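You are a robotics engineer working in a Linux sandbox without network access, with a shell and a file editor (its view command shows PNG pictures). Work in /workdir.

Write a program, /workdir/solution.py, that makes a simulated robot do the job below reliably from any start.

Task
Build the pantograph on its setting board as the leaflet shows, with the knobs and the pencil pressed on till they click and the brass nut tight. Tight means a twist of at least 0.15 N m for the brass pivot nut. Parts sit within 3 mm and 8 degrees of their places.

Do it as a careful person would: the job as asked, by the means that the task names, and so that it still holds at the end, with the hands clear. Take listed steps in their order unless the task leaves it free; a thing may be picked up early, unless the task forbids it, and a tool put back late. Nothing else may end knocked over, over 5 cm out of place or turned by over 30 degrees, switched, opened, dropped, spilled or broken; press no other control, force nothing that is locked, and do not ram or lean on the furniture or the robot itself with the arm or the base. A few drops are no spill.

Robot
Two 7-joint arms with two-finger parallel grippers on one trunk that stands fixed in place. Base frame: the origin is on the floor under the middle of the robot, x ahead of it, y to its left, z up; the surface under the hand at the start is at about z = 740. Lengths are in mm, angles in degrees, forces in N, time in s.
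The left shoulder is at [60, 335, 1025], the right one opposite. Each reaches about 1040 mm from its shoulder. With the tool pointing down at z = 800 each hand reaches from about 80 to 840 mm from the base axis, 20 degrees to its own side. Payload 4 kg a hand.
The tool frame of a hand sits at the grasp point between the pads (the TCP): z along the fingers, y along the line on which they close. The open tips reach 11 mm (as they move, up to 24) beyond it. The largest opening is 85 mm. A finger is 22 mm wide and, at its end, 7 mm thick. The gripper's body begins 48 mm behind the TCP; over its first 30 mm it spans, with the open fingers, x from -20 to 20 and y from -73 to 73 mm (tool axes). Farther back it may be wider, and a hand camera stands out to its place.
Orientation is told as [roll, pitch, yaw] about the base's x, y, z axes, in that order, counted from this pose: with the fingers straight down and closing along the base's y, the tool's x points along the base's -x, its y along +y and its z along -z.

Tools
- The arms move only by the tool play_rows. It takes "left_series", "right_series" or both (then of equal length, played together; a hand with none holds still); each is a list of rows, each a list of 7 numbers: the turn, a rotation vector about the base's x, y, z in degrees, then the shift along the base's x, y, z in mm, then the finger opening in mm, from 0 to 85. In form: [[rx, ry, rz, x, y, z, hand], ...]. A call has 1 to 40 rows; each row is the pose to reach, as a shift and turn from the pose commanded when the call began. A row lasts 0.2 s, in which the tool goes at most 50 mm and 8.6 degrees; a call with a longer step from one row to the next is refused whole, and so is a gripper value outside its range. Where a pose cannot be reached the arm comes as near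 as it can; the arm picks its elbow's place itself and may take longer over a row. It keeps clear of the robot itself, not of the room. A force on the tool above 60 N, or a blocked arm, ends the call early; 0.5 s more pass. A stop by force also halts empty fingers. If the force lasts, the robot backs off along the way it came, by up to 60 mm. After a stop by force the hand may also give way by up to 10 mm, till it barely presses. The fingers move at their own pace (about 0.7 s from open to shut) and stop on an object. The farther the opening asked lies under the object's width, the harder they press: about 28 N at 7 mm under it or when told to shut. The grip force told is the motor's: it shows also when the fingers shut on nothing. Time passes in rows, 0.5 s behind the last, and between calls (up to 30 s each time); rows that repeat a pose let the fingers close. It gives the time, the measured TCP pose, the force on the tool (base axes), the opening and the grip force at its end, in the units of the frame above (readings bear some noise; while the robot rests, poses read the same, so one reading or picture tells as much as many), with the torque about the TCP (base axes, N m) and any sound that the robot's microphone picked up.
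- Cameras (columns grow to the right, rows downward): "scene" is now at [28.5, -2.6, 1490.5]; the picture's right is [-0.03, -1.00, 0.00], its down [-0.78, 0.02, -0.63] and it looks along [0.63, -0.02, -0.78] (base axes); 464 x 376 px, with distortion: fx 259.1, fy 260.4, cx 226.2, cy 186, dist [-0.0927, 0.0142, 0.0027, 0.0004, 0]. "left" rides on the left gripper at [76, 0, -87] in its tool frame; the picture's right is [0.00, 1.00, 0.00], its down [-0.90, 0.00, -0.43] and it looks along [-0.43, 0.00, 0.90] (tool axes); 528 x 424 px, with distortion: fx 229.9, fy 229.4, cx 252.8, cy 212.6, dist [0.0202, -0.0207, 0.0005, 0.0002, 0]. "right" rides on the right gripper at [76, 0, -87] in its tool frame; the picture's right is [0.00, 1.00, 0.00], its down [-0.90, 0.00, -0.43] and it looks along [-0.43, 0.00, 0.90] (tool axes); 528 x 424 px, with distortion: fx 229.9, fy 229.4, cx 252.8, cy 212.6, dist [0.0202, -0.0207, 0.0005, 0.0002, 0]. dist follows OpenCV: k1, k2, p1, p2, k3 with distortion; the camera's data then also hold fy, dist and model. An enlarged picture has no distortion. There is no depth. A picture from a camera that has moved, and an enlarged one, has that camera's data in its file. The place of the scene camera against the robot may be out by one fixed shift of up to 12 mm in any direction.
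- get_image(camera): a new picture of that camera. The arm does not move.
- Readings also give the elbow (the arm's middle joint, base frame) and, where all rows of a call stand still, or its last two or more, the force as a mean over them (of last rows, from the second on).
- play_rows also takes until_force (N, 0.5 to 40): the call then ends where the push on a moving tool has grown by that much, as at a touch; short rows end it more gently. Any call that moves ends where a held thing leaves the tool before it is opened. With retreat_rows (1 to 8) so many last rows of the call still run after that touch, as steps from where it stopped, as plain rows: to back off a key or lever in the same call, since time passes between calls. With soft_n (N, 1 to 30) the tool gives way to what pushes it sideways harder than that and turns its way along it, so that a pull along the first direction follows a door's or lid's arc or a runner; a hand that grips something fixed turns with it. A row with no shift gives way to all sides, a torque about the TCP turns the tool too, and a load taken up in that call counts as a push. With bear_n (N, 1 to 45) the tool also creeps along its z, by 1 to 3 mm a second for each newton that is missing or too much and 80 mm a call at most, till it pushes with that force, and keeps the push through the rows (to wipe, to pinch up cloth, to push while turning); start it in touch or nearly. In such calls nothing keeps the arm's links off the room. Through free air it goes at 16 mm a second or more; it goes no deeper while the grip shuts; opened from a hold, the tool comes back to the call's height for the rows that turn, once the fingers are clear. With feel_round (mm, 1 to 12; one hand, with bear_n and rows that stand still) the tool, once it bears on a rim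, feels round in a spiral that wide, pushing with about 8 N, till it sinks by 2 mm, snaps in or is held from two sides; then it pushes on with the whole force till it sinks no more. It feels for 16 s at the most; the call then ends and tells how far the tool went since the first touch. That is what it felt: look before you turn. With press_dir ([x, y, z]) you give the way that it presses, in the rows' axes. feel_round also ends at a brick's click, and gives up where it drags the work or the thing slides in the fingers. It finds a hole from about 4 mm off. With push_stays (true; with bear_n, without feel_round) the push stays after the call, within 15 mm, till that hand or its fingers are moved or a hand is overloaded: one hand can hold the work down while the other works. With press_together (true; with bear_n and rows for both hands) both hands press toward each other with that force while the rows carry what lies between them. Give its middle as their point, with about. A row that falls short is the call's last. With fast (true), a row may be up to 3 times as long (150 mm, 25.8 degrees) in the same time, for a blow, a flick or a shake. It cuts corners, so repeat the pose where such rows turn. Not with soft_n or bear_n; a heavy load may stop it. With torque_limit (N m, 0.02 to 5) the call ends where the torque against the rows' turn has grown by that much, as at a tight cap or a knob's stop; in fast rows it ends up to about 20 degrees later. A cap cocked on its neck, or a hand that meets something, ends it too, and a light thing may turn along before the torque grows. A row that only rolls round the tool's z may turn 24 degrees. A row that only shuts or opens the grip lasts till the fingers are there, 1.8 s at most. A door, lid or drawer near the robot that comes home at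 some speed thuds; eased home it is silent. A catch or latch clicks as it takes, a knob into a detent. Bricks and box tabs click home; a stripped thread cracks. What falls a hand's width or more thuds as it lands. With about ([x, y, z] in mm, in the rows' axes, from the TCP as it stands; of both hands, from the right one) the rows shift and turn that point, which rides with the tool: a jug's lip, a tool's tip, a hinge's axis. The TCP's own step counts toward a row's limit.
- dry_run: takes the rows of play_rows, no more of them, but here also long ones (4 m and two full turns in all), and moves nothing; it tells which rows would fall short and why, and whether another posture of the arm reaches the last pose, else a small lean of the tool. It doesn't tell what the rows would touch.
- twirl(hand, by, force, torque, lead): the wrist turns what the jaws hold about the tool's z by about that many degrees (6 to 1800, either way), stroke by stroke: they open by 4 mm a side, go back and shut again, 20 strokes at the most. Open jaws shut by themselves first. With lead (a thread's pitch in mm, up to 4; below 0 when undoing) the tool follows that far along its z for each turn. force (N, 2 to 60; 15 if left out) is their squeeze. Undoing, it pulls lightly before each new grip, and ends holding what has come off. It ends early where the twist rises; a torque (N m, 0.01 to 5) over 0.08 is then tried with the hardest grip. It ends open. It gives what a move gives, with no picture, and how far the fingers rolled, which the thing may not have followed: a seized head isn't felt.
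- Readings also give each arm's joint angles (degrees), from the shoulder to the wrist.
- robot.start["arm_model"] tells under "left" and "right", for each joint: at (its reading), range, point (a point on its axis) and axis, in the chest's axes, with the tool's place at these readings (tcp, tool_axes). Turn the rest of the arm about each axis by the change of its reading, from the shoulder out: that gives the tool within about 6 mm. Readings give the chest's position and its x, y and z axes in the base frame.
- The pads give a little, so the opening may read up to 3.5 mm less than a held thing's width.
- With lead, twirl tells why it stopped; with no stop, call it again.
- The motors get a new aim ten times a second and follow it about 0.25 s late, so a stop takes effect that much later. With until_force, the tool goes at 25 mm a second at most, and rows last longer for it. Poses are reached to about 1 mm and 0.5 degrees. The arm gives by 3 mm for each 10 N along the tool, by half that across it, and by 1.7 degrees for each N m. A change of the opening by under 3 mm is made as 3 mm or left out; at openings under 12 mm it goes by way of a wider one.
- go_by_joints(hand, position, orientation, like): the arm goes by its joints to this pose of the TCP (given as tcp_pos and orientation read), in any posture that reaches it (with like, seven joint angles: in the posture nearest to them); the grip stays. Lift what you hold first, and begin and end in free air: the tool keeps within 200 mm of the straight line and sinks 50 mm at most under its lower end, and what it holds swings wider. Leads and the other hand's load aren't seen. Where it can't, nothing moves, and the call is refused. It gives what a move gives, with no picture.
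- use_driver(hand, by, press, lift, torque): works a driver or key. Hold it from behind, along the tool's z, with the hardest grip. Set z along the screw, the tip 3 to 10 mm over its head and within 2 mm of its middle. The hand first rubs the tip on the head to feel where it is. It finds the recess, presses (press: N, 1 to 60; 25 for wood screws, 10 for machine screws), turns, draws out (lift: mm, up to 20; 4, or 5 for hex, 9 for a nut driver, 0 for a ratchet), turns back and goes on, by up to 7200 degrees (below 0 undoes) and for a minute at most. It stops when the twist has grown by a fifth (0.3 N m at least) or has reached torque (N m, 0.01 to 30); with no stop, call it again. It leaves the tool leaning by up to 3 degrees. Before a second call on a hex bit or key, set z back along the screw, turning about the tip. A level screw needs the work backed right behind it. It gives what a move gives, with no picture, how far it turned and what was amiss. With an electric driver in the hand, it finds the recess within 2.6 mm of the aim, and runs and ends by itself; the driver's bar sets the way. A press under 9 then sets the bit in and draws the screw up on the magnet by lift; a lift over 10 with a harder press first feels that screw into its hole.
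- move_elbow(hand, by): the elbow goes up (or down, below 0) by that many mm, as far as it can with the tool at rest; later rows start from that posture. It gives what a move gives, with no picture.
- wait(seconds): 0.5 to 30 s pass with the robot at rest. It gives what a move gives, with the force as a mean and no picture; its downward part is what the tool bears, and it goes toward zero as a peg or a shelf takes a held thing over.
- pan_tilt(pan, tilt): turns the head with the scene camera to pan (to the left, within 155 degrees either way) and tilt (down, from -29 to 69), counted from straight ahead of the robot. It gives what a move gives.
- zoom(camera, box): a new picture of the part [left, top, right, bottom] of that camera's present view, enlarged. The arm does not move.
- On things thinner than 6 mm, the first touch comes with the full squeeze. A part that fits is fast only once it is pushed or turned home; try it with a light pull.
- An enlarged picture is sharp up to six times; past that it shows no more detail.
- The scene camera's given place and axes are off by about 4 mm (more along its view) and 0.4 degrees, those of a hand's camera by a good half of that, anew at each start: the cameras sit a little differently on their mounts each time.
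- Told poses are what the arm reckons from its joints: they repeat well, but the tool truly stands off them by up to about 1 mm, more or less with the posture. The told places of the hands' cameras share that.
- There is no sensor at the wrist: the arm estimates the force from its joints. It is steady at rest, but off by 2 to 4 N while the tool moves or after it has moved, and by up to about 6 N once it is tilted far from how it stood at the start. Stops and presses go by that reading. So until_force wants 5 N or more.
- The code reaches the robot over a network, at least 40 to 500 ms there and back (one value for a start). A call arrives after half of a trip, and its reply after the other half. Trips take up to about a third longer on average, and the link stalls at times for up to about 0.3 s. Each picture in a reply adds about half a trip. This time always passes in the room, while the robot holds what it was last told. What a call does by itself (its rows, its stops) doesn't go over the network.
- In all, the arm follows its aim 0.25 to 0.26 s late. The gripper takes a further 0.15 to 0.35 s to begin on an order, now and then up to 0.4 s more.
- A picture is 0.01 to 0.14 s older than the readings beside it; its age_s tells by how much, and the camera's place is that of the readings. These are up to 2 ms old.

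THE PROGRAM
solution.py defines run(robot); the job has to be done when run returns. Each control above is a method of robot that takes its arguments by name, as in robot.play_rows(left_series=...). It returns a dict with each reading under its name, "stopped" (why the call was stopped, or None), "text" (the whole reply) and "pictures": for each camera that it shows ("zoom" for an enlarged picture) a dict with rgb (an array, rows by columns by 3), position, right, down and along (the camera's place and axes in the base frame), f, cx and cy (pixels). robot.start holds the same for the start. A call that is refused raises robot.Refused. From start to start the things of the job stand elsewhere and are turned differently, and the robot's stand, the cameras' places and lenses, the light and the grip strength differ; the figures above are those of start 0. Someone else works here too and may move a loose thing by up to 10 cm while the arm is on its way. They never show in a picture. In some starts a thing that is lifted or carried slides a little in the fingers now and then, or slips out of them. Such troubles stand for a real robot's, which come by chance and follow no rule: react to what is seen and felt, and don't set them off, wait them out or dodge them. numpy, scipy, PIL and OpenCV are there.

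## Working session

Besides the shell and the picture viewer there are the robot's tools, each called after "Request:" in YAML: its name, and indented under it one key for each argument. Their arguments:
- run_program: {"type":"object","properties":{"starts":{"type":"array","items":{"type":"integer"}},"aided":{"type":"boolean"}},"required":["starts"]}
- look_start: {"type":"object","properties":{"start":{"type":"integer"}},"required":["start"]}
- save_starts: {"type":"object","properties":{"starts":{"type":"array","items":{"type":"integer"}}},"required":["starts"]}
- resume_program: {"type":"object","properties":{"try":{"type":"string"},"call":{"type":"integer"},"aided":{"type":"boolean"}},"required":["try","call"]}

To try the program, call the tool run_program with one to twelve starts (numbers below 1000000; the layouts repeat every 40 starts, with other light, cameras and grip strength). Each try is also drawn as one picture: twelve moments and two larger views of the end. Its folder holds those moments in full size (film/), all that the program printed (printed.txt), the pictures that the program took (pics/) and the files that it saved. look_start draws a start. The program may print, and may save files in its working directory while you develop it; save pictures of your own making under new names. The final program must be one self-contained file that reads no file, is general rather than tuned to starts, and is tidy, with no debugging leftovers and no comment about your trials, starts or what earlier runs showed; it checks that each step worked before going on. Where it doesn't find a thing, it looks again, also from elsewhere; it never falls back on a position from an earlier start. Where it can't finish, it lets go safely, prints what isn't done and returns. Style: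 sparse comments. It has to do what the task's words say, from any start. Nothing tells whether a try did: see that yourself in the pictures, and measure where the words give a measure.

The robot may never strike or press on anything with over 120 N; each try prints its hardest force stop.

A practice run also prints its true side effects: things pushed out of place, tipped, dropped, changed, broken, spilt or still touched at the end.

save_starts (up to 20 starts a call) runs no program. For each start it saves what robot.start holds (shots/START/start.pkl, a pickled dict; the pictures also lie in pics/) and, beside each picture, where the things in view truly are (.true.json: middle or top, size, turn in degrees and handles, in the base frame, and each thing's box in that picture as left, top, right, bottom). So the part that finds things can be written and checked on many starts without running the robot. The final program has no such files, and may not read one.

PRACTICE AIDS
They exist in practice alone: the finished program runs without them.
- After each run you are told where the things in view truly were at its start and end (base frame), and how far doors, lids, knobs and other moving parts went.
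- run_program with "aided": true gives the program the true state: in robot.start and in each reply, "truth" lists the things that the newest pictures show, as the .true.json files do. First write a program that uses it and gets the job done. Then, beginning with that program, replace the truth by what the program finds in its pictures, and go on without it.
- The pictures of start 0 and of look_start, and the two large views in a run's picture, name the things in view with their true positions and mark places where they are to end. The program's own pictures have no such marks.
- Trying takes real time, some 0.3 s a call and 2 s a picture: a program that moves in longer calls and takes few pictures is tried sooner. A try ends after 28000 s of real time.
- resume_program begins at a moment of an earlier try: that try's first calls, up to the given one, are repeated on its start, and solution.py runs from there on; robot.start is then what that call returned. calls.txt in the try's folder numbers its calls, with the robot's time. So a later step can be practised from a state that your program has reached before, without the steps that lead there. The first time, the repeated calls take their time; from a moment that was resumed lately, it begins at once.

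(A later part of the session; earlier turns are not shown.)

```bash
cd /workdir && cat src/50_board.py src/55_world.py src/60_cell.py
```

```text
# The kit, in the frame of the setting board: origin at the middle of its top, x away from the robot.
BOARD_TOP = 772.0
TRAY, TABLE = -20.0, -32.0
TRACER_AT, LEFT_AT, APEX_AT = vec(-70, 0, 0), vec(14.85, 70, 0), vec(99.7, 0, 0)
RIGHT_AT, PENCIL_AT, PIVOT_AT = vec(14.85, -70, 0), vec(-70, -140, 0), vec(-70, 140, 0)
HOLES = np.array([TRACER_AT, LEFT_AT, APEX_AT, RIGHT_AT, PENCIL_AT])
HOLE_RADIUS, PIN_TOP = 6.3, 35.5


def top_down(view, xs, ys, z):
    """The picture laid out on a level plane, rows along x, and where it holds."""
    grid = np.stack([*np.meshgrid(xs, ys, indexing="ij"), np.full((len(xs), len(ys)), z)], -1)
    pixels = view.project(grid)
    return view.sample(view.rgb, pixels).astype(np.float32), ((pixels > 0) & (pixels < view.size - 1)).all(-1)


def find_board(view, middle, extent, yaws):
    """How clearly the setting board's five dark holes show, and its pose by them."""
    xs, ys = (np.arange(-extent - 160, extent + 161) + m for m in middle[:2])
    image, valid = top_down(view, xs, ys, middle[2])
    grey = cv2.GaussianBlur(np.log(image.mean(2) + 10), (0, 0), 1.8)
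    rim = np.min([np.roll(grey, np.round(c[:2] * 11.5).astype(int), (0, 1)) for c in circle(12)], 0)
    spots = np.clip(rim - grey, 0, 0.6) * cv2.erode(valid.astype(np.uint8), np.ones((25, 25)))
    spots = cv2.GaussianBlur(spots, (0, 0), 1.5)
    count = 2 * extent + 1
    best = (0.0, None)
    for yaw in yaws:
        corners = np.round(HOLES @ turn(UP, yaw).T).astype(int) + 160
        score = np.mean([spots[i:i + count, j:j + count] for i, j, _ in corners], 0) / 0.6
        i, j = np.unravel_index(score.argmax(), score.shape)
        if score[i, j] > best[0]:
            best = (score[i, j], level_pose(xs[160 + i], ys[160 + j], middle[2], yaw))
    return best


def find_leaflet(view):
    """The pose of the leaflet behind the tray, or None."""
    starts = [level_pose(x, y, TABLE, yaw) for x in (165, 195, 225) for y in range(-90, 91, 30) for yaw in range(-14, 15)]
    poses = [refine([view], LEAFLET, pose, (4, 3, 2, 1.5, 1.5), LEVEL_AND_YAW)
             for pose in coarse_search([view], LEAFLET, starts, box_of_shifts(16, 16, 0, 2))[:12]]
    score, pose = max(((match([view], LEAFLET, pose, 2), pose) for pose in poses), key=lambda option: option[0])
    note("leaflet", pose[:2, 3], heading(pose[:3, 0]), score)  # DEV
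    return pose if score > 0.55 else None


def hole_pixel(view, centre, radius=HOLE_RADIUS, widths=(2.0, 1.2, 0.7, 0.4, 0.4)):
    """Where a level hole's middle shows, found from its rim, or None."""
    centre = np.array(centre, float)
    for width in widths:
        points, tangents = ring(centre, radius, radius / 7)
        if view.shows(points).mean() < 0.9:
            return None
        pixels, normals = view.normals(points, tangents)
        offset, weight = view.nearest_edges(pixels, normals, max(width * view.scale(centre), 0.9))
        design = np.column_stack([normals, np.ones(len(points))]) * np.sqrt(weight)[:, None]
        step = np.linalg.solve(design.T @ design + 0.1 * np.eye(3), design.T @ (offset * np.sqrt(weight)))
        centre = view.on_level(view.project(centre) + step[:2], centre[2])
    return view.project(centre) if weight.mean() > 0.4 else None


def calibrate(camera, views, spread, board_spread):
    """Corrects a camera's mount, and the place of the base in the board's frame, by the holes in the views."""
    seen = []
    for view in views:
        score, rough = find_board(view, np.zeros(3), 26, np.arange(-2, 2.1))
        for hole in HOLES if score > 0.3 else ():
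            pixel = hole_pixel(view, apply(rough, hole))
            if pixel is not None:
                seen.append((view, hole, pixel))
    if len(seen) < 2.5 * len(views):
        raise Trouble("the holes of the setting board do not show")
    base = camera.base
    slack = np.r_[[spread] * 3, [spread / 8] * 3, board_spread]

    def misses(values):
        camera.error, camera.base = values[:6], level_pose(*values[6:]) @ base
        for view in views:
            camera.place(view)
        off = [(view.project(hole) - pixel) / view.scale(hole) / 0.3 for view, hole, pixel in seen]
        return np.r_[np.ravel(off), values / slack]

    fit = least_squares(misses, np.zeros(10), loss="soft_l1")
    misses(fit.x)
    note("cal", camera.name, len(seen), fit.x, inverse(camera.base)[:3, 3], np.sqrt(np.mean(fit.fun[:-10] ** 2)) * 0.3)  # DEV


def fixed_boxes():
    """The tray with its furniture, as (x0, x1, y0, y1, top)."""
    boxes = [(-180, 130, -420, 420, TRAY), (-120, 120, -175, 175, 0),
             (-135, 85, 360, 390, -2), (89, 111, -311, -289, 36)]
    for side in (-1, 1):
        boxes += [(x - 4, x + 4, side * y - 19, side * y + 19, -8)
                  for x, y in ((-110, 225), (60, 225), (-60, 290), (10, 290))]
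        boxes += [(x - 14, x + 14, side * 170 - 14, side * 170 + 14, -10) for x in (-115, 115)]
    return np.array(boxes + [(x - 3, x + 3, -388, -382, -15) for x in np.linspace(-135, 95, 5)], float)


FIXED = fixed_boxes()
WELLS = [(x, 375, 6.5, -18) for x in (-115, -55, 5, 65)] + [(100, -300, 4, -19)]
WELLS += [(x, y, HOLE_RADIUS, -16) for x, y, _ in HOLES]
HOLDER_AT = vec(100, -300, 36)
IN_HOLDER = frame(at=HOLDER_AT + (PENCIL.half - 53.4) * UP)
LOOSE_TOP = TRAY + 2 * GLIDE.half
REST_AT = PENCIL_AT + 0.305 * (RIGHT_AT - PENCIL_AT)
ON_BOARD = [apply(level_pose(*REST_AT, heading(RIGHT_AT - PENCIL_AT)), box_points((-8, -9, 0), (8, 9, 20), 2)),
            POST.skin + PIVOT_AT + POST.half * UP]
SKIN_OF_HAND = np.vstack([box_points(low, high, 11) for low, high in HAND_BOXES])


class Part:
    """A part of the kit whose pose is known."""

    def __init__(self, shape, pose):
        self.shape, self.pose = shape, pose
        self.step, self.fast, self.moves = None, False, 0

    @property
    def at(self):
        return self.pose[:3, 3]

    @property
    def tilt(self):
        return angle(self.pose[:3, 2], UP)


class Ground:
    """A map of heights over the table, bare at first. A leaflet that was not found may be anywhere behind the tray."""

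    CORNER, CELLS = vec(-420, -800), (900, 1600)

    def __init__(self, leaflet=None):
        self.heights = np.full(self.CELLS, TABLE, np.float32)
        for x0, x1, y0, y1, top in FIXED:
            (i0, j0), (i1, j1) = self.cells(np.array([[x0, y0], [x1, y1]])).T
            np.maximum(self.heights[i0:i1, j0:j1], top, out=self.heights[i0:i1, j0:j1])
        for x, y, radius, bottom in WELLS:
            cv2.circle(self.heights, self.cells(vec(x, y))[::-1].tolist(), int(radius), bottom, -1)
        for points in ON_BOARD:
            self.add(points)
        foot, span = (level_pose(135, 0, TABLE, 0), 620) if leaflet is None else (leaflet, LEAFLET.width + 10)
        x, y = np.moveaxis((np.dstack(np.indices(self.CELLS)) + self.CORNER - foot[:2, 3]) @ foot[:2, :2], -1, 0)
        slope = np.minimum(TABLE + LEAFLET.rise * (x + 4), 245) - 999 * (np.abs(y) > span / 2)
        self.heights = np.maximum(self.heights, slope).astype(np.float32)
        self.bare, self.parts, self.grown = self, [], {}

    def under(self, parts):
        """The same ground with these parts on it."""
        ground = copy.copy(self)
        ground.heights, ground.parts, ground.grown = self.heights.copy(), parts, {}
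        for part in sorted(parts, key=lambda part: part.at[2]):
            ground.add(apply(part.pose, part.shape.skin))
            if part.shape is PENCIL_BAR and part.step:
                cv2.circle(ground.heights, self.cells(PENCIL_AT)[::-1].tolist(), 3, -16, -1)
        return ground

    def cells(self, points):
        index = np.round(points[..., :2] - self.CORNER).astype(int)
        return np.moveaxis(np.clip(index, 0, np.array(self.CELLS) - 1), -1, 0)

    def add(self, points):
        for step in ((0, 0, 0), (0.6, 0.6, 0), (-0.6, 0.6, 0), (0.6, -0.6, 0), (-0.6, -0.6, 0)):
            np.maximum.at(self.heights, tuple(self.cells(points + step)), points[:, 2].astype(np.float32))

    def over(self, points, margin=0):
        """How high the points are over the highest thing within the margin, or the lowest if that is negative."""
        if margin not in self.grown:
            form = cv2.MORPH_ELLIPSE if margin < 6 else cv2.MORPH_RECT
            disc = cv2.getStructuringElement(form, (2 * abs(margin) + 1,) * 2)
            self.grown[margin] = (cv2.dilate if margin > 0 else cv2.erode)(self.heights, disc)
        return points[..., 2] - self.grown[margin][tuple(self.cells(points))]

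    def hides(self, points, eye):
        along = points[..., None, :] + unit(eye - points)[..., None, :] * SIGHT_STEPS[5:, None]
        return (self.over(along, -1) < -1.5).any(-1)

    def bears(self, shape, pose):
        """Whether a part could rest there, neither afloat nor sunk into anything."""
        skin, core = apply(pose, shape.skin), apply(pose, shape.skin[::9] / 2)
        if self.over(skin, 4).min() > 5 or np.percentile(self.bare.over(skin, -4), 2) < -4.5:
            return False
        inside = [part.shape.contains(apply(inverse(part.pose), core)) for part in self.parts]
        return np.any(inside + [self.bare.over(core) < -1], 0).mean() < 0.3

    def squeeze(self, tool, openings):
        """A price for how little room the gripper has at a pose; infinite where it would touch."""
        if self.over(apply(tool, SKIN_OF_HAND), 10).min() < 6:
            return np.inf
        fingers = apply(tool, np.vstack([skin_of_fingers(round(w)) for w in openings]))
        return min(price + clearance_price(self.over(fingers, margin).min())
                   for margin, price in ((5, 0.0), (3, 1.0), (2, 3.0), (1, 7.0)))

    def open_spots(self):
        """Level places on the tray and the board, as (point, distance to the nearest edge)."""
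        level = cv2.morphologyEx(self.heights, cv2.MORPH_GRADIENT, np.ones((3, 3))) < 0.5
        room = cv2.distanceTransform(level.astype(np.uint8), cv2.DIST_L2, 3)
        grid = np.stack(np.meshgrid(np.arange(-170, 121, 10.0), np.arange(-410, 411, 10.0)), -1).reshape(-1, 2)
        index = tuple(self.cells(grid))
        return [(vec(*xy, z), float(r)) for xy, z, r in zip(grid, self.heights[index], room[index])
                if r > 19 and (abs(z) < 0.1 or abs(z - TRAY) < 0.1)]


def clearance_price(height):
    return np.where(height > 1.2, 0.8 * excess(3.5, height), np.inf)


@functools.lru_cache(maxsize=None)
def skin_of_fingers(opening):
    boxes = finger_boxes(opening)
    points = np.vstack([box_points(low, high, 3 if high[2] > tip_of(opening) - 1 else 6) for low, high in boxes])
    return points[points[:, 2] > -50]


def route(arm, ground, start, goal, opening, load=np.empty((0, 3))):
    """Waypoints up, across and down, as low as is safe. The load is given as points in the tool frame."""
    hand = np.vstack([skin_of_fingers(round(opening))[::3], SKIN_OF_HAND[::2]])
    droop = np.r_[np.zeros(len(hand)), 4 + 0.1 * np.linalg.norm(load, axis=1)][:, None] * UP
    points = np.vstack([hand, load])

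    def free(first, last):
        swept = np.array([apply(pose, points) - droop for pose in [first] + arm.between(first, last, 15, 5)])
        return swept[..., 2].min() > LOOSE_TOP + 6 and ground.over(swept, 12).min() > 8

    if np.linalg.norm((goal - start)[:2, 3]) < 4 and np.abs(goal - start)[:3, :3].max() < 0.03:
        return [goal]
    for height in min(start[2, 3], goal[2, 3]) + np.r_[0:90:10, 90:300:25]:
        first, last = (shifted(pose, excess(height, pose[2, 3]) * UP) for pose in (start, goal))
        if free(first, last):
            return [p for p, end in ((first, start), (last, goal)) if p[2, 3] > end[2, 3] + 1] + [goal]
    raise Trouble("there is no free way")


def eye_pose(arm, target, distance, sideways, lean, ahead, twist=0):
    """A tool pose with the camera at that distance from the target, so many degrees to its side and beyond it."""
    bearing = turn(UP, heading(target - arm.shoulder))
    axes = turn(bearing[:, 1], -lean) @ tool_axes(arm.easy_yaw(target) + twist)
    eye = target + distance * bearing @ unit(vec(np.tan(np.radians(ahead)), np.tan(np.radians(sideways)), 1))
    return frame(axes, eye - axes @ CAMERA_AT)


class Cell:
    """The robot and what it knows of the table. One arm works at a time while the other is parked."""

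    PARKED = 45

    def __init__(self, robot):
        self.link = Link(robot)
        self.arms = [Arm(self.link, name) for name in ("left", "right")]
        self.scene = Camera(self.link, "scene")
        self.parts, self.hints, self.bare = [], [], Ground()
        self.head = self.working = self.held = self.grip = None

    @property
    def holding(self):
        return self.held is not None and self.working.width > 2.5

    def forget(self, part):
        """Gives up the part's pose, keeping it as a hint where to look first."""
        if part in self.parts:
            self.parts.remove(part)
            self.hints.append((part.shape, part.pose))

    def lacks(self, shape):
        return sum(part.shape is shape for part in self.parts) < KIT[shape]

    def ground(self, without=None):
        return self.bare.under([part for part in self.parts if part is not (without or self.held)])

    def way(self, arm, goal):
        load = [apply(self.grip, self.held.shape.skin[::5])] if self.held else []
        return route(arm, self.ground(), arm.pose, goal, max(arm.opening, arm.width), *load)

    def rest(self, arm, outward=0):
        """Takes the hand up and away, and the arm back to its elbow-up posture."""
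        joints = arm.rest_joints(outward)
        pose = arm.base @ arm.forward(joints)[0]
        inward = unit((arm.shoulder - arm.pose[:3, 3]) * (1, 1, 0))
        rise = max(170 - arm.pose[2, 3], 0) * UP
        for goal in (pose, shifted(arm.pose, rise + 90 * inward), shifted(arm.pose, rise)):
            try:
                way = self.way(arm, goal)
                if arm.predict(way) is not None:
                    arm.move(*way)
                    break
            except Trouble as why:
                note("rest:", why)  # DEV
                continue
        if np.abs(arm.joints - joints).max() > 20:
            arm.take_posture(joints)

    def park(self):
        if self.working:
            self.rest(self.working, self.PARKED)
        self.working = None

    def use(self, arm):
        if self.working is not arm:
            self.park()
            self.working = arm

    def go(self, arm, goal, opening=None, then=()):
        """Moves to the goal clear of everything, in a posture from which the later poses can be reached too."""
        self.use(arm)
        way = self.way(arm, goal)
        if arm.predict(way + list(then)) is None or arm.drifted() and self.held is None:
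            note("reset", arm.joints)  # DEV
            self.rest(arm)
            way = self.way(arm, goal)
            if arm.predict(way) is None:
                raise Trouble(f"the {arm.name} arm does not reach there")
        if opening is not None and len(way) > 1 and arm.pose[2, 3] < way[0][2, 3]:
            arm.move(way.pop(0))
        arm.move(*way, opening=opening)

    def scene_view(self, points):
        return self.scene.shoot(self.scene.base @ self.head, points)

    def locate_board(self):
        for arm in self.arms:
            arm.take_posture(arm.rest_joints(self.PARKED))
        for tilt in (52, 46, 58):
            self.link.call("pan_tilt", pan=0, tilt=tilt)
            self.head = Camera.told(self.link.call("get_image", camera="scene")["pictures"]["scene"])
            view = self.scene_view(np.array([(x, y, BOARD_TOP) for x in (400, 880) for y in (-360, 360)]))
            score, board = find_board(view, vec(640, 0, BOARD_TOP), 220, np.arange(-25, 25.1))
            if score > 0.55:
                for camera in [self.scene] + [arm.camera for arm in self.arms]:
                    camera.base = inverse(board)
                return
        raise Trouble("the setting board does not show")

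    def calibrate(self):
        self.locate_board()
        holes = np.vstack([around(hole, 30) for hole in HOLES])
        overview = self.scene_view(holes)
        behind = self.scene_view(np.array([(x, y, z) for x, z in ((140, TABLE), (400, 250)) for y in (-330, 330)]))
        for arm in self.arms[::-1]:
            views, offsets = [], []
            for sideways, lean, ahead, twist in ((20, 20, 0, 0), (-20, 20, -5, 0), (0, 20, -10, -75),
                                                 (0, 45, -25, 0), (0, 20, -10, 75)):
                pose = eye_pose(arm, vec(5, -30, 0), 280, sideways * arm.side, lean, ahead, twist * arm.side)
                try:
                    self.go(arm, pose, opening=85)
                    views.append(arm.shoot(holes))
                    offsets.append(arm.offset_in(views[-1]))
                except Trouble as why:
                    note("cal view:", why)  # DEV
                    continue
            calibrate(arm.camera, views, 2.5, [20, 20, 1.5, 2])
            arm.offset, arm.aim = np.mean(offsets, 0), None
            note("  offset", arm.offset, np.std(offsets, 0), "board", inverse(arm.base)[:3, 3])  # DEV
            keep("cal", views)  # DEV
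        self.scene.base = self.arms[0].camera.base
        calibrate(self.scene, [overview], 8, [0.1, 0.1, 0.1, 0.02])
        self.scene.place(behind)
        keep("leaflet", [behind])  # DEV
        self.bare = Ground(find_leaflet(behind))

    def views_of(self, at, radius):
        """Two pictures of a place by the hand that gets there best, from either side."""
        ground, choices = self.ground(), []
        for arm in self.arms:
            pair = []
            for side in (-1, 1):
                options = []
                for sideways, lean in itertools.product((24, 13, 35), (0, 10, 20, 30, 40)):
                    pose = eye_pose(arm, at, 240 + radius / 2, side * sideways, lean, 12 - lean)
                    price = arm.strain(pose) + lean / 20 + abs(sideways - 24) / 8
                    options.append((price + 3 * ground.squeeze(pose, [85]), pose))
                pair.append(min(options, key=lambda option: option[0]))
            price = pair[0][0] + pair[1][0] - 2.0 * (arm is self.working) - arm.side * at[1] / 100
            choices.append((price, arm, [pose for _, pose in pair]))
        price, arm, poses = min(choices, key=lambda choice: choice[0])
        if not np.isfinite(price):
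            raise Trouble("no hand gets a view of that place")
        views = []
        for pose in sorted(poses, key=lambda p: np.linalg.norm((p - arm.pose)[:3, 3])):
            self.go(arm, pose, opening=85)
            views.append(arm.shoot(around(at, radius)))
        return views
```

```bash
cd /workdir && cat src/65_find.py src/70_plan.py
```

```text
# Colour tests, as weights on the logarithms of red, green and blue against the tray's grey, and an offset.
WOOD, YELLOW, SHADE = [(2.2, 0, -2.2, 0)], [(0, 2.5, -2.5, -1.2)], [(-1.6, 0, 0, 1.3)]
TINTS = {GLIDE: [(0, 0, 3, -0.4), (-4, 0, 4, 1.5)], TRACER: [(2, -2, 0, -1.3)], KNOB: [(-2, 0, 0, -0.6)],
         NUT: YELLOW, PENCIL: YELLOW, SHORT_BAR: [(3, -3, 0, -0.9)], LONG_BAR: WOOD, PENCIL_BAR: WOOD}
LABELS = [((-108, 112), (-92, 168)), ((-106, -29), (-94, 29)), ((-107, -168), (-93, -112)), ((98, 62), (109, 166))]


def table_in(bright, tray):
    """The hull of the bright cells that join the tray, which leaves out the dark floor."""
    patches = cv2.connectedComponents(cv2.morphologyEx((bright | tray).astype(np.uint8), cv2.MORPH_OPEN, np.ones((5, 5))))[1]
    joined = np.isin(patches, patches[tray]) & (patches > 0)
    hull = cv2.convexHull(cv2.findNonZero(joined.astype(np.uint8)))
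    return cv2.fillConvexPoly(np.zeros(bright.shape, np.uint8), hull, 1) > 0


class Chart:
    """Pictures from one place, laid out in the plane of the board's top, that tell where to look for parts."""

    STEP = 2.0
    XS, YS = np.arange(-300, 300, STEP), np.arange(-640, 640, STEP)

    def __init__(self, views, ground):
        self.eye, self.ground, self.layers, self.tried = views[0].eye, ground, [], collections.defaultdict(list)
        self.grid = np.stack([*np.meshgrid(self.XS, self.YS, indexing="ij"), np.zeros((len(self.XS), len(self.YS)))], -1)
        boxes = [box_points((x0, y0, TRAY), (x1, y1, top), 2) for x0, x1, y0, y1, top in FIXED]
        labels = [box_points((*low, 0), (*high, 0), 2) for low, high in LABELS]
        self.board = (np.abs(self.grid[..., :2]) < (116, 171)).all(-1)
        self.furniture = self.cover(boxes[2:] + labels + ON_BOARD + [box_points(h - 4, h + 4, 2) for h in HOLES])
        self.furniture |= self.cover(boxes[1:2]) & ~self.board
        sights = np.array([self.grid + (self.eye - self.grid) * z / self.eye[2] for z in (TABLE + 4, 40, 110)])
        self.leaflet = ((ground.over(sights, 3) < 0) & (sights[..., 0] > 136)).any(0)
        tray = self.cover(boxes[:1]) & ~self.furniture & ~self.board
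        for view in views:
            shown = cv2.erode(view.shows(self.grid, 1).astype(np.uint8), np.ones((7, 7))) > 0
            image = np.log(view.sample(view.smooth, view.project(self.grid)) + 20)
            if (tray & shown).sum() > 500:
                image -= np.median(image[tray & shown], 0)
                self.layers.append((image, shown & table_in(image[..., 0] * shown > 0.2, tray)))

    def cover(self, clouds):
        """The cells that these clouds of points hide."""
        mask = np.zeros(self.grid.shape[:2], np.uint8)
        for points in clouds:
            flat = self.eye + (points - self.eye) * self.eye[2] / (self.eye[2] - points[:, 2:])
            cells = np.round((flat[:, :2] - self.grid[0, 0, :2]) / self.STEP).astype(int)
            mask[tuple(np.clip(cells, 0, np.array(mask.shape) - 1).T)] = 1
        return cv2.dilate(mask, cv2.getStructuringElement(cv2.MORPH_ELLIPSE, (5, 5))) > 0

    def contrast(self, tint):
        """How well each cell passes the colour tests, where it is not part of a wide patch of that colour."""
        tests, disc = np.array(tint, np.float32).T, cv2.getStructuringElement(cv2.MORPH_ELLIPSE, (25, 25))
        best = np.zeros(self.board.shape, np.float32)
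        for image, shown in self.layers:
            passed = np.maximum((image @ tests[:3] + tests[3]).min(-1), 0)
            best = np.maximum(best, cv2.morphologyEx(passed, cv2.MORPH_TOPHAT, disc) * shown)
        return best

    def evidence(self, shape, parts):
        contrast = self.contrast(TINTS[shape])
        if shape is GLIDE:
            # On the white board only its pin and its shading show.
            contrast = np.where(self.board, self.contrast(SHADE), contrast)
        dimmed = self.furniture & (np.abs(self.grid[..., 1]) < 340) if shape in (GLIDE, TRACER) else self.furniture
        contrast = contrast * np.where(dimmed, 0.15, 1)
        known = self.cover([apply(part.pose, part.shape.skin) for part in parts] + self.tried[shape])
        return (np.minimum(contrast, 1.2) * ~known * ~self.leaflet).astype(np.float32)

    def likeliest(self, shape, parts, least):
        """The rough pose of what looks most like a further part of this shape, or None if the likeness is too weak."""
        evidence, best = self.evidence(shape, parts), (least, None, 0)
        for yaw in range(0, 180, 3) if isinstance(shape, Bar) else (0,):
            if isinstance(shape, Bar):
                mask = np.zeros((131, 131), np.float32)
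                corners = cv2.boxPoints(((65, 65), (shape.extent[1], shape.extent[0]), -yaw))
                cv2.fillConvexPoly(mask, np.round(corners).astype(int), 1)
                response = cv2.filter2D(evidence, -1, mask / mask.sum(), borderType=cv2.BORDER_CONSTANT)
            else:
                response = cv2.GaussianBlur(evidence, (0, 0), 2.5)
            if response.max() > best[0]:
                best = response.max(), self.grid[np.unravel_index(response.argmax(), response.shape)], yaw
        strength, point, yaw = best
        if point is None:
            return None
        pose = level_pose(*point, yaw)
        self.tried[shape].append(apply(pose, shape.skin if isinstance(shape, Bar) else box_points([-8] * 3, [8] * 3, 2)))
        note("likely", NAMES[shape], strength, point[:2], yaw)  # DEV
        return self.settled(shape, pose)

    def settled(self, shape, pose):
        """Slides a pose along the line of sight to where the part would rest."""
        ground, sight = self.ground, unit(self.eye - pose[:3, 3])
        if shape is PENCIL and np.linalg.norm(cross(HOLDER_AT + 16 * UP - self.eye, sight)) < 22:
            return IN_HOLDER
        lift = 3 * (shape in (GLIDE, TRACER)) * UP
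        foot = shape.skin[shape.skin[:, 2] == -4] + 2 * UP if isinstance(shape, Bar) else -8 * UP - 2 * lift
        levels = np.arange(TABLE, 70)
        free = np.array([ground.over(apply(pose, foot) + sight * z / sight[2], -3).min() >= 0 for z in levels])
        lowest, first_met = levels[free.argmax()], levels[~free].max(initial=TABLE)
        return shifted(pose, sight * min((lowest + first_met) / 2, lowest + 14) / sight[2] + lift)


def tidy_pose(shape, pose):
    """Takes a slight tilt for none, and turns a round part's x axis downhill."""
    axes, tilt = pose[:3, :3], angle(pose[:3, 2], UP)
    if isinstance(shape, Bar):
        if tilt > 135 and not shape.socket:
            return tidy_pose(shape, pose @ frame(turn((1, 0, 0), 180)))
        return level_pose(*pose[:3, 3], heading(axes[:, 0])) if tilt < 1.5 else pose
    tilt = 0 if tilt < 3.5 else 180 if tilt > 176.5 else tilt
    return level_pose(*pose[:3, 3], heading(axes[:, 2]) if tilt % 180 else 0) @ frame(turn((0, 1, 0), tilt))


def best_fit(views, ground, shape, rough, sight, spread):
    """The pose near a rough one, or along its line of sight, that the pictures bear out best."""
    among = [view.among(ground) for view in views]

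    def score(pose):
        return match(among, shape, pose, 0.4) * ground.bears(shape, pose)

    def search(pictures, known, starts, shifts):
        shifts = shifts + shifts[:, 2:] * (sight / sight[2] - UP)
        shifts = shifts[ground.bare.over(known[:3, 3] + shifts, -4) > 0]
        guesses = coarse_search(pictures, shape, starts, shifts) if len(shifts) else []
        borne = [i for i, pose in enumerate(guesses[:80]) if ground.bears(shape, pose)][:12]
        guesses = [pose for i, pose in enumerate(guesses) if i < 12 or i in borne]
        return max((refine(among, shape, pose) for pose in [known] + guesses), key=score)

    if isinstance(shape, Bar):
        starts = [rough @ frame(turn(UP, yaw) @ turn((0, 1, 0), pitch))
                  for yaw in np.arange(-8, 8.1) for pitch in (0, -3, 3, -6, 6, -10, 10, -15, 15)]
        best = search(views, rough, starts, box_of_shifts(spread, spread, 25))
    else:
        best = search(views, rough, [frame(axes, rough[:3, 3]) for axes in sphere_axes(13)],
                      box_of_shifts(spread, spread, 25, 1.25))
        if score(best) < 0.7:
            # The thickest part is found most surely, so the finer search turns the shape about that.
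            waist = shape.grips[0][0].mean(0)
            starts = [frame(axes, apply(best, waist) - axes @ waist) for axes in sphere_axes(min(10, 290 / shape.reach))]
            best = search(among, best, starts, box_of_shifts(5, 5, 10))
    return tidy_pose(shape, refine(among, shape, best, (0.5, 0.4, 0.3, 0.3)))


def agreement(views, shape, pose):
    """The mean match, where each view may shift the pose a little, since views disagree by up to a millimetre."""
    return np.mean([match([view], shape, refine([view], shape, pose, (0.5, 0.4, 0.3), LEVEL)) for view in views])


def identify(views, shape, pose):
    """Tells look-alikes apart: the tracer by its colour, the pencil bar by its socket."""
    if shape in (GLIDE, TRACER):
        flange = apply(pose, shape.skin[np.hypot(*shape.skin[:, :2].T) > 10] * (0.7, 0.7, 1))
        colour = np.median([view.sample(view.smooth, view.project(flange)) for view in views], (0, 1))
        return (TRACER if colour[0] > 1.6 * colour[1] else GLIDE), pose
    if shape is LONG_BAR:
        ends = pose @ shape.spins
        sockets = [end @ frame(at=SOCKET_AT - SOCKET.half * UP) for end in ends]
        scores = [match(views, SOCKET, refine(views, SOCKET, socket, (1.0, 0.6, 0.4, 0.3), LEVEL)) for socket in sockets]
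        note("  sockets", np.array(scores))  # DEV
        if max(scores) > 0.36:
            return PENCIL_BAR, ends[np.argmax(scores)]
    return shape, pose


def examine(cell, shape, rough, sight=UP, sure=0.48):
    """Looks closely at a place, and takes a part that shows there among the known ones."""
    try:
        views = cell.views_of(rough[:3, 3], shape.reach + 35)
    except Trouble as why:
        note("examine:", why)  # DEV
        return None
    model, ground = LONG_BAR if shape is PENCIL_BAR else shape, cell.ground()
    for spread in (16, 34):
        shape, pose = identify(views, model, best_fit(views, ground, model, rough, sight, spread))
        score = agreement([view.among(ground) for view in views], shape, pose) * ground.bears(shape, pose)
        note("examine" if spread < 20 else "  wider", NAMES[shape], rough[:3, 3], "->", pose[:3, 3], "tilt", angle(pose[:3, 2], UP), "score", score)  # DEV
        if spread > 20 or score > sure: keep("examine", views, shape=NAMES[shape], rough=rough, sight=sight, pose=pose, score=score, parts=[(NAMES[p.shape], p.pose) for p in cell.parts])  # DEV
        if score > sure and cell.lacks(shape):
            cell.parts.append(Part(shape, pose))
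            return cell.parts[-1]
    return None


def charts(cell):
    """Ever more charts of the table: from the head first, then from the hands."""
    for _ in range(2):
        cell.park()
        views = [cell.scene_view(np.array([(x, y, TRAY) for x in (-270, 260) for y in span]))
                 for span in ((150, 580), (-220, 220), (-580, -150))]
        keep("scene", views, parts=[(NAMES[p.shape], p.pose) for p in cell.parts])  # DEV
        yield Chart(views, cell.bare)
    for x, y in ((-20, 0), (60, -380), (-120, -380), (-120, 380), (60, 380)):
        try:
            views = cell.views_of(vec(x, y, TRAY), 200)
        except Trouble:
            continue
        keep("sweep", views, parts=[(NAMES[p.shape], p.pose) for p in cell.parts])  # DEV
        yield from (Chart([view], cell.bare) for view in views)


def survey(cell, shapes):
    """Looks for the parts of these shapes that are not known, first where they were last seen."""
    while cell.hints:
        shape, rough = cell.hints.pop()
        if cell.lacks(shape):
            examine(cell, shape, rough)
    lookouts, sure = charts(cell), 0.48
    while any(map(cell.lacks, shapes)) and (chart := next(lookouts, None)):
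        for shape in shapes:
            least = 0.25
            while cell.lacks(shape) and (rough := chart.likeliest(shape, cell.parts, least)) is not None:
                least += 0.09 * (examine(cell, shape, rough, chart.eye - rough[:3, 3], sure) is None)
        sure = max(sure - 0.04, 0.4)


Plan = collections.namedtuple("Plan", "price arm pick place target width opening")
HOVER = 45.0


def slanted(slant):
    """Tool axes in a part's frame for both sides of the camera: closing along y, leaning from -z toward x."""
    axes = turn(SIDE, -slant) @ TOOL_DOWN
    return axes, axes @ turn(UP, 180)


@functools.lru_cache(maxsize=None)
def holds_of(shape):
    """All ways to hold a shape: tool poses in its frame, with their widths, slants and prices."""
    holds = []
    for (contact, radius, price), slant, offset in itertools.product(shape.grips, shape.slants, shape.offsets):
        tip, wider = tip_of(2 * radius), shape.skin[np.abs(shape.skin[:, 1]) > radius + 0.3]
        for axes, depth in itertools.product(slanted(slant), np.arange(-3, 11, 1.5)):
            tool = frame(axes, contact.mean(0) + axes @ (offset, 0, depth - tip))
            pads, others = apply(inverse(tool), contact), apply(inverse(tool), wider)
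            covered = np.clip(np.minimum(11 - np.abs(pads[:, 0]), tip - pads[:, 2]) / 4, 0, 1).sum()
            if covered > 7 and not np.any((np.abs(others[:, 0]) < 13) & (others[:, 2] < tip + 2)):
                hidden = behind_gripper(visible_edges(shape, inverse(tool), CAMERA_AT)[0], CAMERA_AT, 2 * radius)
                flaws = 45 / min(covered, 24) + abs(offset) / 5 + 8 * hidden.mean() ** 2
                holds.append((tool, 2.0 * radius, slant, price + flaws))
    if shape.faces:
        bottom, top, clear = shape.faces
        for spin, axes, offset in itertools.product(shape.spins[[-2, -1, 0, 1, 2]], slanted(90), shape.offsets):
            axes = spin[:3, :3] @ axes @ turn(UP, 90)
            at = ((bottom + top) / 2 - shape.half) * UP + axes @ (offset, 0, -clear - tip_of(top - bottom))
            holds.append((frame(axes, at), top - bottom, 90, 9 + abs(offset) / 5))
            if _DEV["axial"]: holds[-1] = holds[-1][:3] + (holds[-1][3] - 12,)  # DEV
    return [np.array(column) for column in zip(*holds)]


def tool_prices(arm, ground, tools, widths):
    """The price of the arm's posture at each tool pose, and the least that the fingertips' room adds to it."""
    tilt = angle(tools[..., :3, 2], -UP)
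    across = excess(arm.side * (arm.shoulder[1] - tools[..., 1, 3]), 480) / 60
    posture = np.where(tilt < 63, arm.strain(tools) + (tilt / 30) ** 2 + across, np.inf)
    corners = np.array([[(x, y * (w / 2 + 3), tip_of(w), 1) for x in (-11, 11) for y in (-1, 1)] for w in widths])
    heights = ground.over(corners @ np.swapaxes(tools, -1, -2)[..., :3], 1)
    return posture, clearance_price(heights.min(-1))


def roomiest(ground, tools, posture, least, width):
    """The few cheapest of the tool poses, as (price, index, opening)."""
    found = []
    for i in np.argsort(posture + least)[:14]:
        if np.isfinite(posture[i] + least[i]) and len(found) < 4:
            price, opening = min((ground.squeeze(tools[i], (width, width + gap)) + extra, width + gap)
                                 for gap, extra in (((13, 0), (7, 1)) if width else ((0, 0),)))
            if np.isfinite(price):
                found.append((posture[i] + price, i, opening))
    return found


def carry_poses(arm, ground, part, pick, place, width):
    """The waypoints of a pick and place, from above the part on."""
    load = apply(inverse(pick) @ part.pose, part.shape.skin[::5])
    return [pick] + route(arm, ground, pick, place, width, load)


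def reachable(arm, ground, part, pick, place, width):
    try:
        way = [shifted(pick, (HOVER + 15) * UP)] + carry_poses(arm, ground, part, pick, place, width)
    except Trouble:
        return False
    return arm.predict(way, arm.rest_joints(0)) is not None


def best_plan(arms, ground, part, targets, extras, slant_limit=180, doubt=0):
    """The cheapest way to take the part to one of the target poses, or None. Doubt varies the choice of hold."""
    tools, widths, slants, prices = holds_of(part.shape)
    prices = prices + np.random.default_rng(doubt).uniform(0, min(doubt, 3), len(prices))
    allowed = np.abs(slants) <= slant_limit
    tools, widths, slants, prices = tools[allowed], widths[allowed], slants[allowed], prices[allowed]
    picks, places = (part.pose @ part.shape.spins)[:, None] @ tools, targets[:, None] @ tools
    queue = []
    for arm in arms:
        at_pick, at_place = tool_prices(arm, ground, picks, widths), tool_prices(arm, ground, places, widths)
        at_place = at_place[0] + extras[:, None], at_place[1]
        bounds = prices + sum(at_pick).min(0) + sum(at_place).min(0, initial=np.inf)
        queue += [(bounds[h], arm, h, at_pick, at_place) for h in np.flatnonzero(np.isfinite(bounds))]
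    best, failed = None, set()
    for bound, arm, h, at_pick, at_place in sorted(queue, key=lambda entry: entry[0])[:400]:
        if best and bound > best.price - 0.2:
            break
        starts = roomiest(ground, picks[:, h], *(a[:, h] for a in at_pick), widths[h])
        ends = roomiest(ground, places[:, h], *(a[:, h] for a in at_place), widths[h]) if starts else []
        for (first, i, opening), (last, j, release) in sorted(itertools.product(starts, ends),
                                                             key=lambda pair: pair[0][0] + pair[1][0]):
            price, key = prices[h] + first + last, (arm.name, tools[h, :3, 0].round(2).tobytes(), i, j)
            if key in failed or best and price >= best.price or len(failed) > 150:
                continue
            if reachable(arm, ground, part, picks[i, h], places[j, h], widths[h]):
                best = Plan(price, arm, picks[i, h], places[j, h], targets[j], widths[h], (opening, release))
            else:
                failed.add(key)
    return best


def best_stance(arms, ground, tools, extras, width):
    """The cheapest of these tool poses for one of the arms, as (arm, index, opening)."""
    options = []
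    for arm in arms:
        posture, least = (prices[:, 0] for prices in tool_prices(arm, ground, tools[:, None], [width]))
        options += [(price, arm, i, opening) for price, i, opening in roomiest(ground, tools, posture + extras, least, width)]
    for _, arm, i, opening in sorted(options, key=lambda option: option[0]):
        if arm.predict([shifted(tools[i], HOVER * UP), tools[i]], arm.rest_joints(0)) is not None:
            return arm, i, opening
    raise Trouble("there is no room for the hand")


def fingertips_on(arms, ground, tops, prices):
    """The arm and the tool pose that best lay the shut fingertips on one of these points."""
    leans = np.repeat(np.arange(-30, 31, 10), 24)
    stances = [level_pose(0, 0, 0, yaw) @ frame(tool_axes(0, lean)) @ frame(at=(np.clip(lean, -9, 9), 0, -tip_of(0)))
               for lean, yaw in zip(leans, itertools.cycle(range(0, 360, 15)))]
    tools = np.vstack([shifted(stances, top) for top in tops])
    arm, i, _ = best_stance(arms, ground, tools, np.add.outer(prices, np.abs(leans) / 15).ravel(), 0)
    return arm, tools[i]


def best_drag(arms, ground, part, doubt):
    """How to slide a part along the ground to where it can be taken, as (arm, tool pose, shift)."""
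    shape, skin = part.shape, apply(part.pose, part.shape.skin)
    spots = np.vstack([apply(part.pose, contact.mean(0)) + 5 * np.vstack([0 * UP, circle(6)])
                       for contact, _, _ in shape.grips[:7 if isinstance(shape, Bar) else 1]])
    tops = [vec(*spot[:2], skin[np.linalg.norm((skin - spot)[:, :2], axis=1) < 9, 2].max()) for spot in spots]
    chance = np.random.default_rng(doubt).uniform(0, min(doubt, 3), 100)
    prices = np.linalg.norm(spots - spots[0], axis=1) / 20 + chance[:len(spots)]
    arm, tool = fingertips_on(arms, ground, tops, prices)

    def sunk(shift):
        return (ground.over(skin + shift, 1) < -3).sum()

    lengthwise = heading(part.pose[:3, 0 if isinstance(shape, Bar) else 2])
    options = []
    for k, way in enumerate(turn(UP, lengthwise + yaw)[:, 0] for yaw in range(0, 360, 30)):
        for length in range(3, 91, 3):
            shift = length * way
            if (sunk(shift) > 1.1 * sunk(0) + 8 or ground.over(part.at + shift, -3) > ground.over(part.at, -3) + 3
                    or not np.isfinite(ground.squeeze(shifted(tool, shift), [0]))):
                break
            if length in (12, 24, 48, 90) and arm.predict([tool, shifted(tool, shift)], arm.rest_joints(0)) is not None:
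                moved = Part(shape, shifted(part.pose, shift))
                plan = best_plan(arms, ground, moved, moved.pose @ shape.spins, np.zeros(len(shape.spins)))
                options.append((plan.price + length / 20 + chance[-k] if plan else 99 - length / 20 + chance[-k], shift))
    if not options:
        raise Trouble(f"the {NAMES[shape]} can be neither taken nor slid")
    note("  drags", [(round(p), s[:2].round().tolist()) for p, s in sorted(options, key=lambda o: o[0])[:5]])  # DEV
    return arm, tool, min(options, key=lambda option: option[0])[1]


def resting_places(fitter, ground, part):
    """Poses to set a part down in, with prices that tell how well the fitting arm can take it on from there."""
    shape, spots, chosen = part.shape, [], []
    if isinstance(shape, Bar):
        y = 290 if shape is SHORT_BAR else 225
        poses = [level_pose(-25, side * y, rise - 8, yaw) for side in (-1, 1) for yaw in (0, 180) for rise in (0, 3)]
        poses = [pose for pose in poses if ground.over(apply(pose, shape.skin), 3).min() > -1]
        return np.reshape(poses, (-1, 4, 4)), np.array([(pose[2, 3] + 8) / 3 for pose in poses])
    for at, room in ground.open_spots():
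        if room > shape.reach + 5:
            ease = fitter.strain(frame(tool_axes(fitter.easy_yaw(at)), at + 35 * UP))
            spots.append((min(ease, 9) + np.linalg.norm(at - part.at) / 250 + excess(45, room) / 8, at))
    for price, at in sorted(spots, key=lambda spot: spot[0]):
        if len(chosen) < 5 and all(np.linalg.norm(at - other) > 80 for _, other in chosen):
            chosen.append((price, at))
    squat = shape in (KNOB, NUT)
    stances = [(0, 0), (15, 0.5), (28, 1.2), (90, 6), (104, 7), (180, 14)] if squat else [(90, 3)]
    if shape in (GLIDE, TRACER):
        stances.append((0, 9 * (part.tilt > 45)))
    poses, prices = [], []
    for (price, at), (tilt, extra), yaw in itertools.product(chosen, stances, range(0, 360, 30)):
        pose = frame(turn(UP, yaw) @ turn(SIDE, tilt))
        pose[:3, 3] = at - apply(pose, shape.skin)[:, 2].min() * UP
        if tilt >= 90:
            onward = fitter.strain(pose @ frame(slanted(45)[int(squat)]))
            extra += min(9, onward) + 6 * part.moves * (part.tilt < 135)
        if angle(pose[:3, 2], part.pose[:3, 2]) > 35 or np.linalg.norm(pose[:3, 3] - part.at) > 40:
            poses += [pose, shifted(pose, 3 * UP)]
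            prices += [price + extra, price + extra + 1.2]
    return np.reshape(poses, (-1, 4, 4)), np.array(prices)
```

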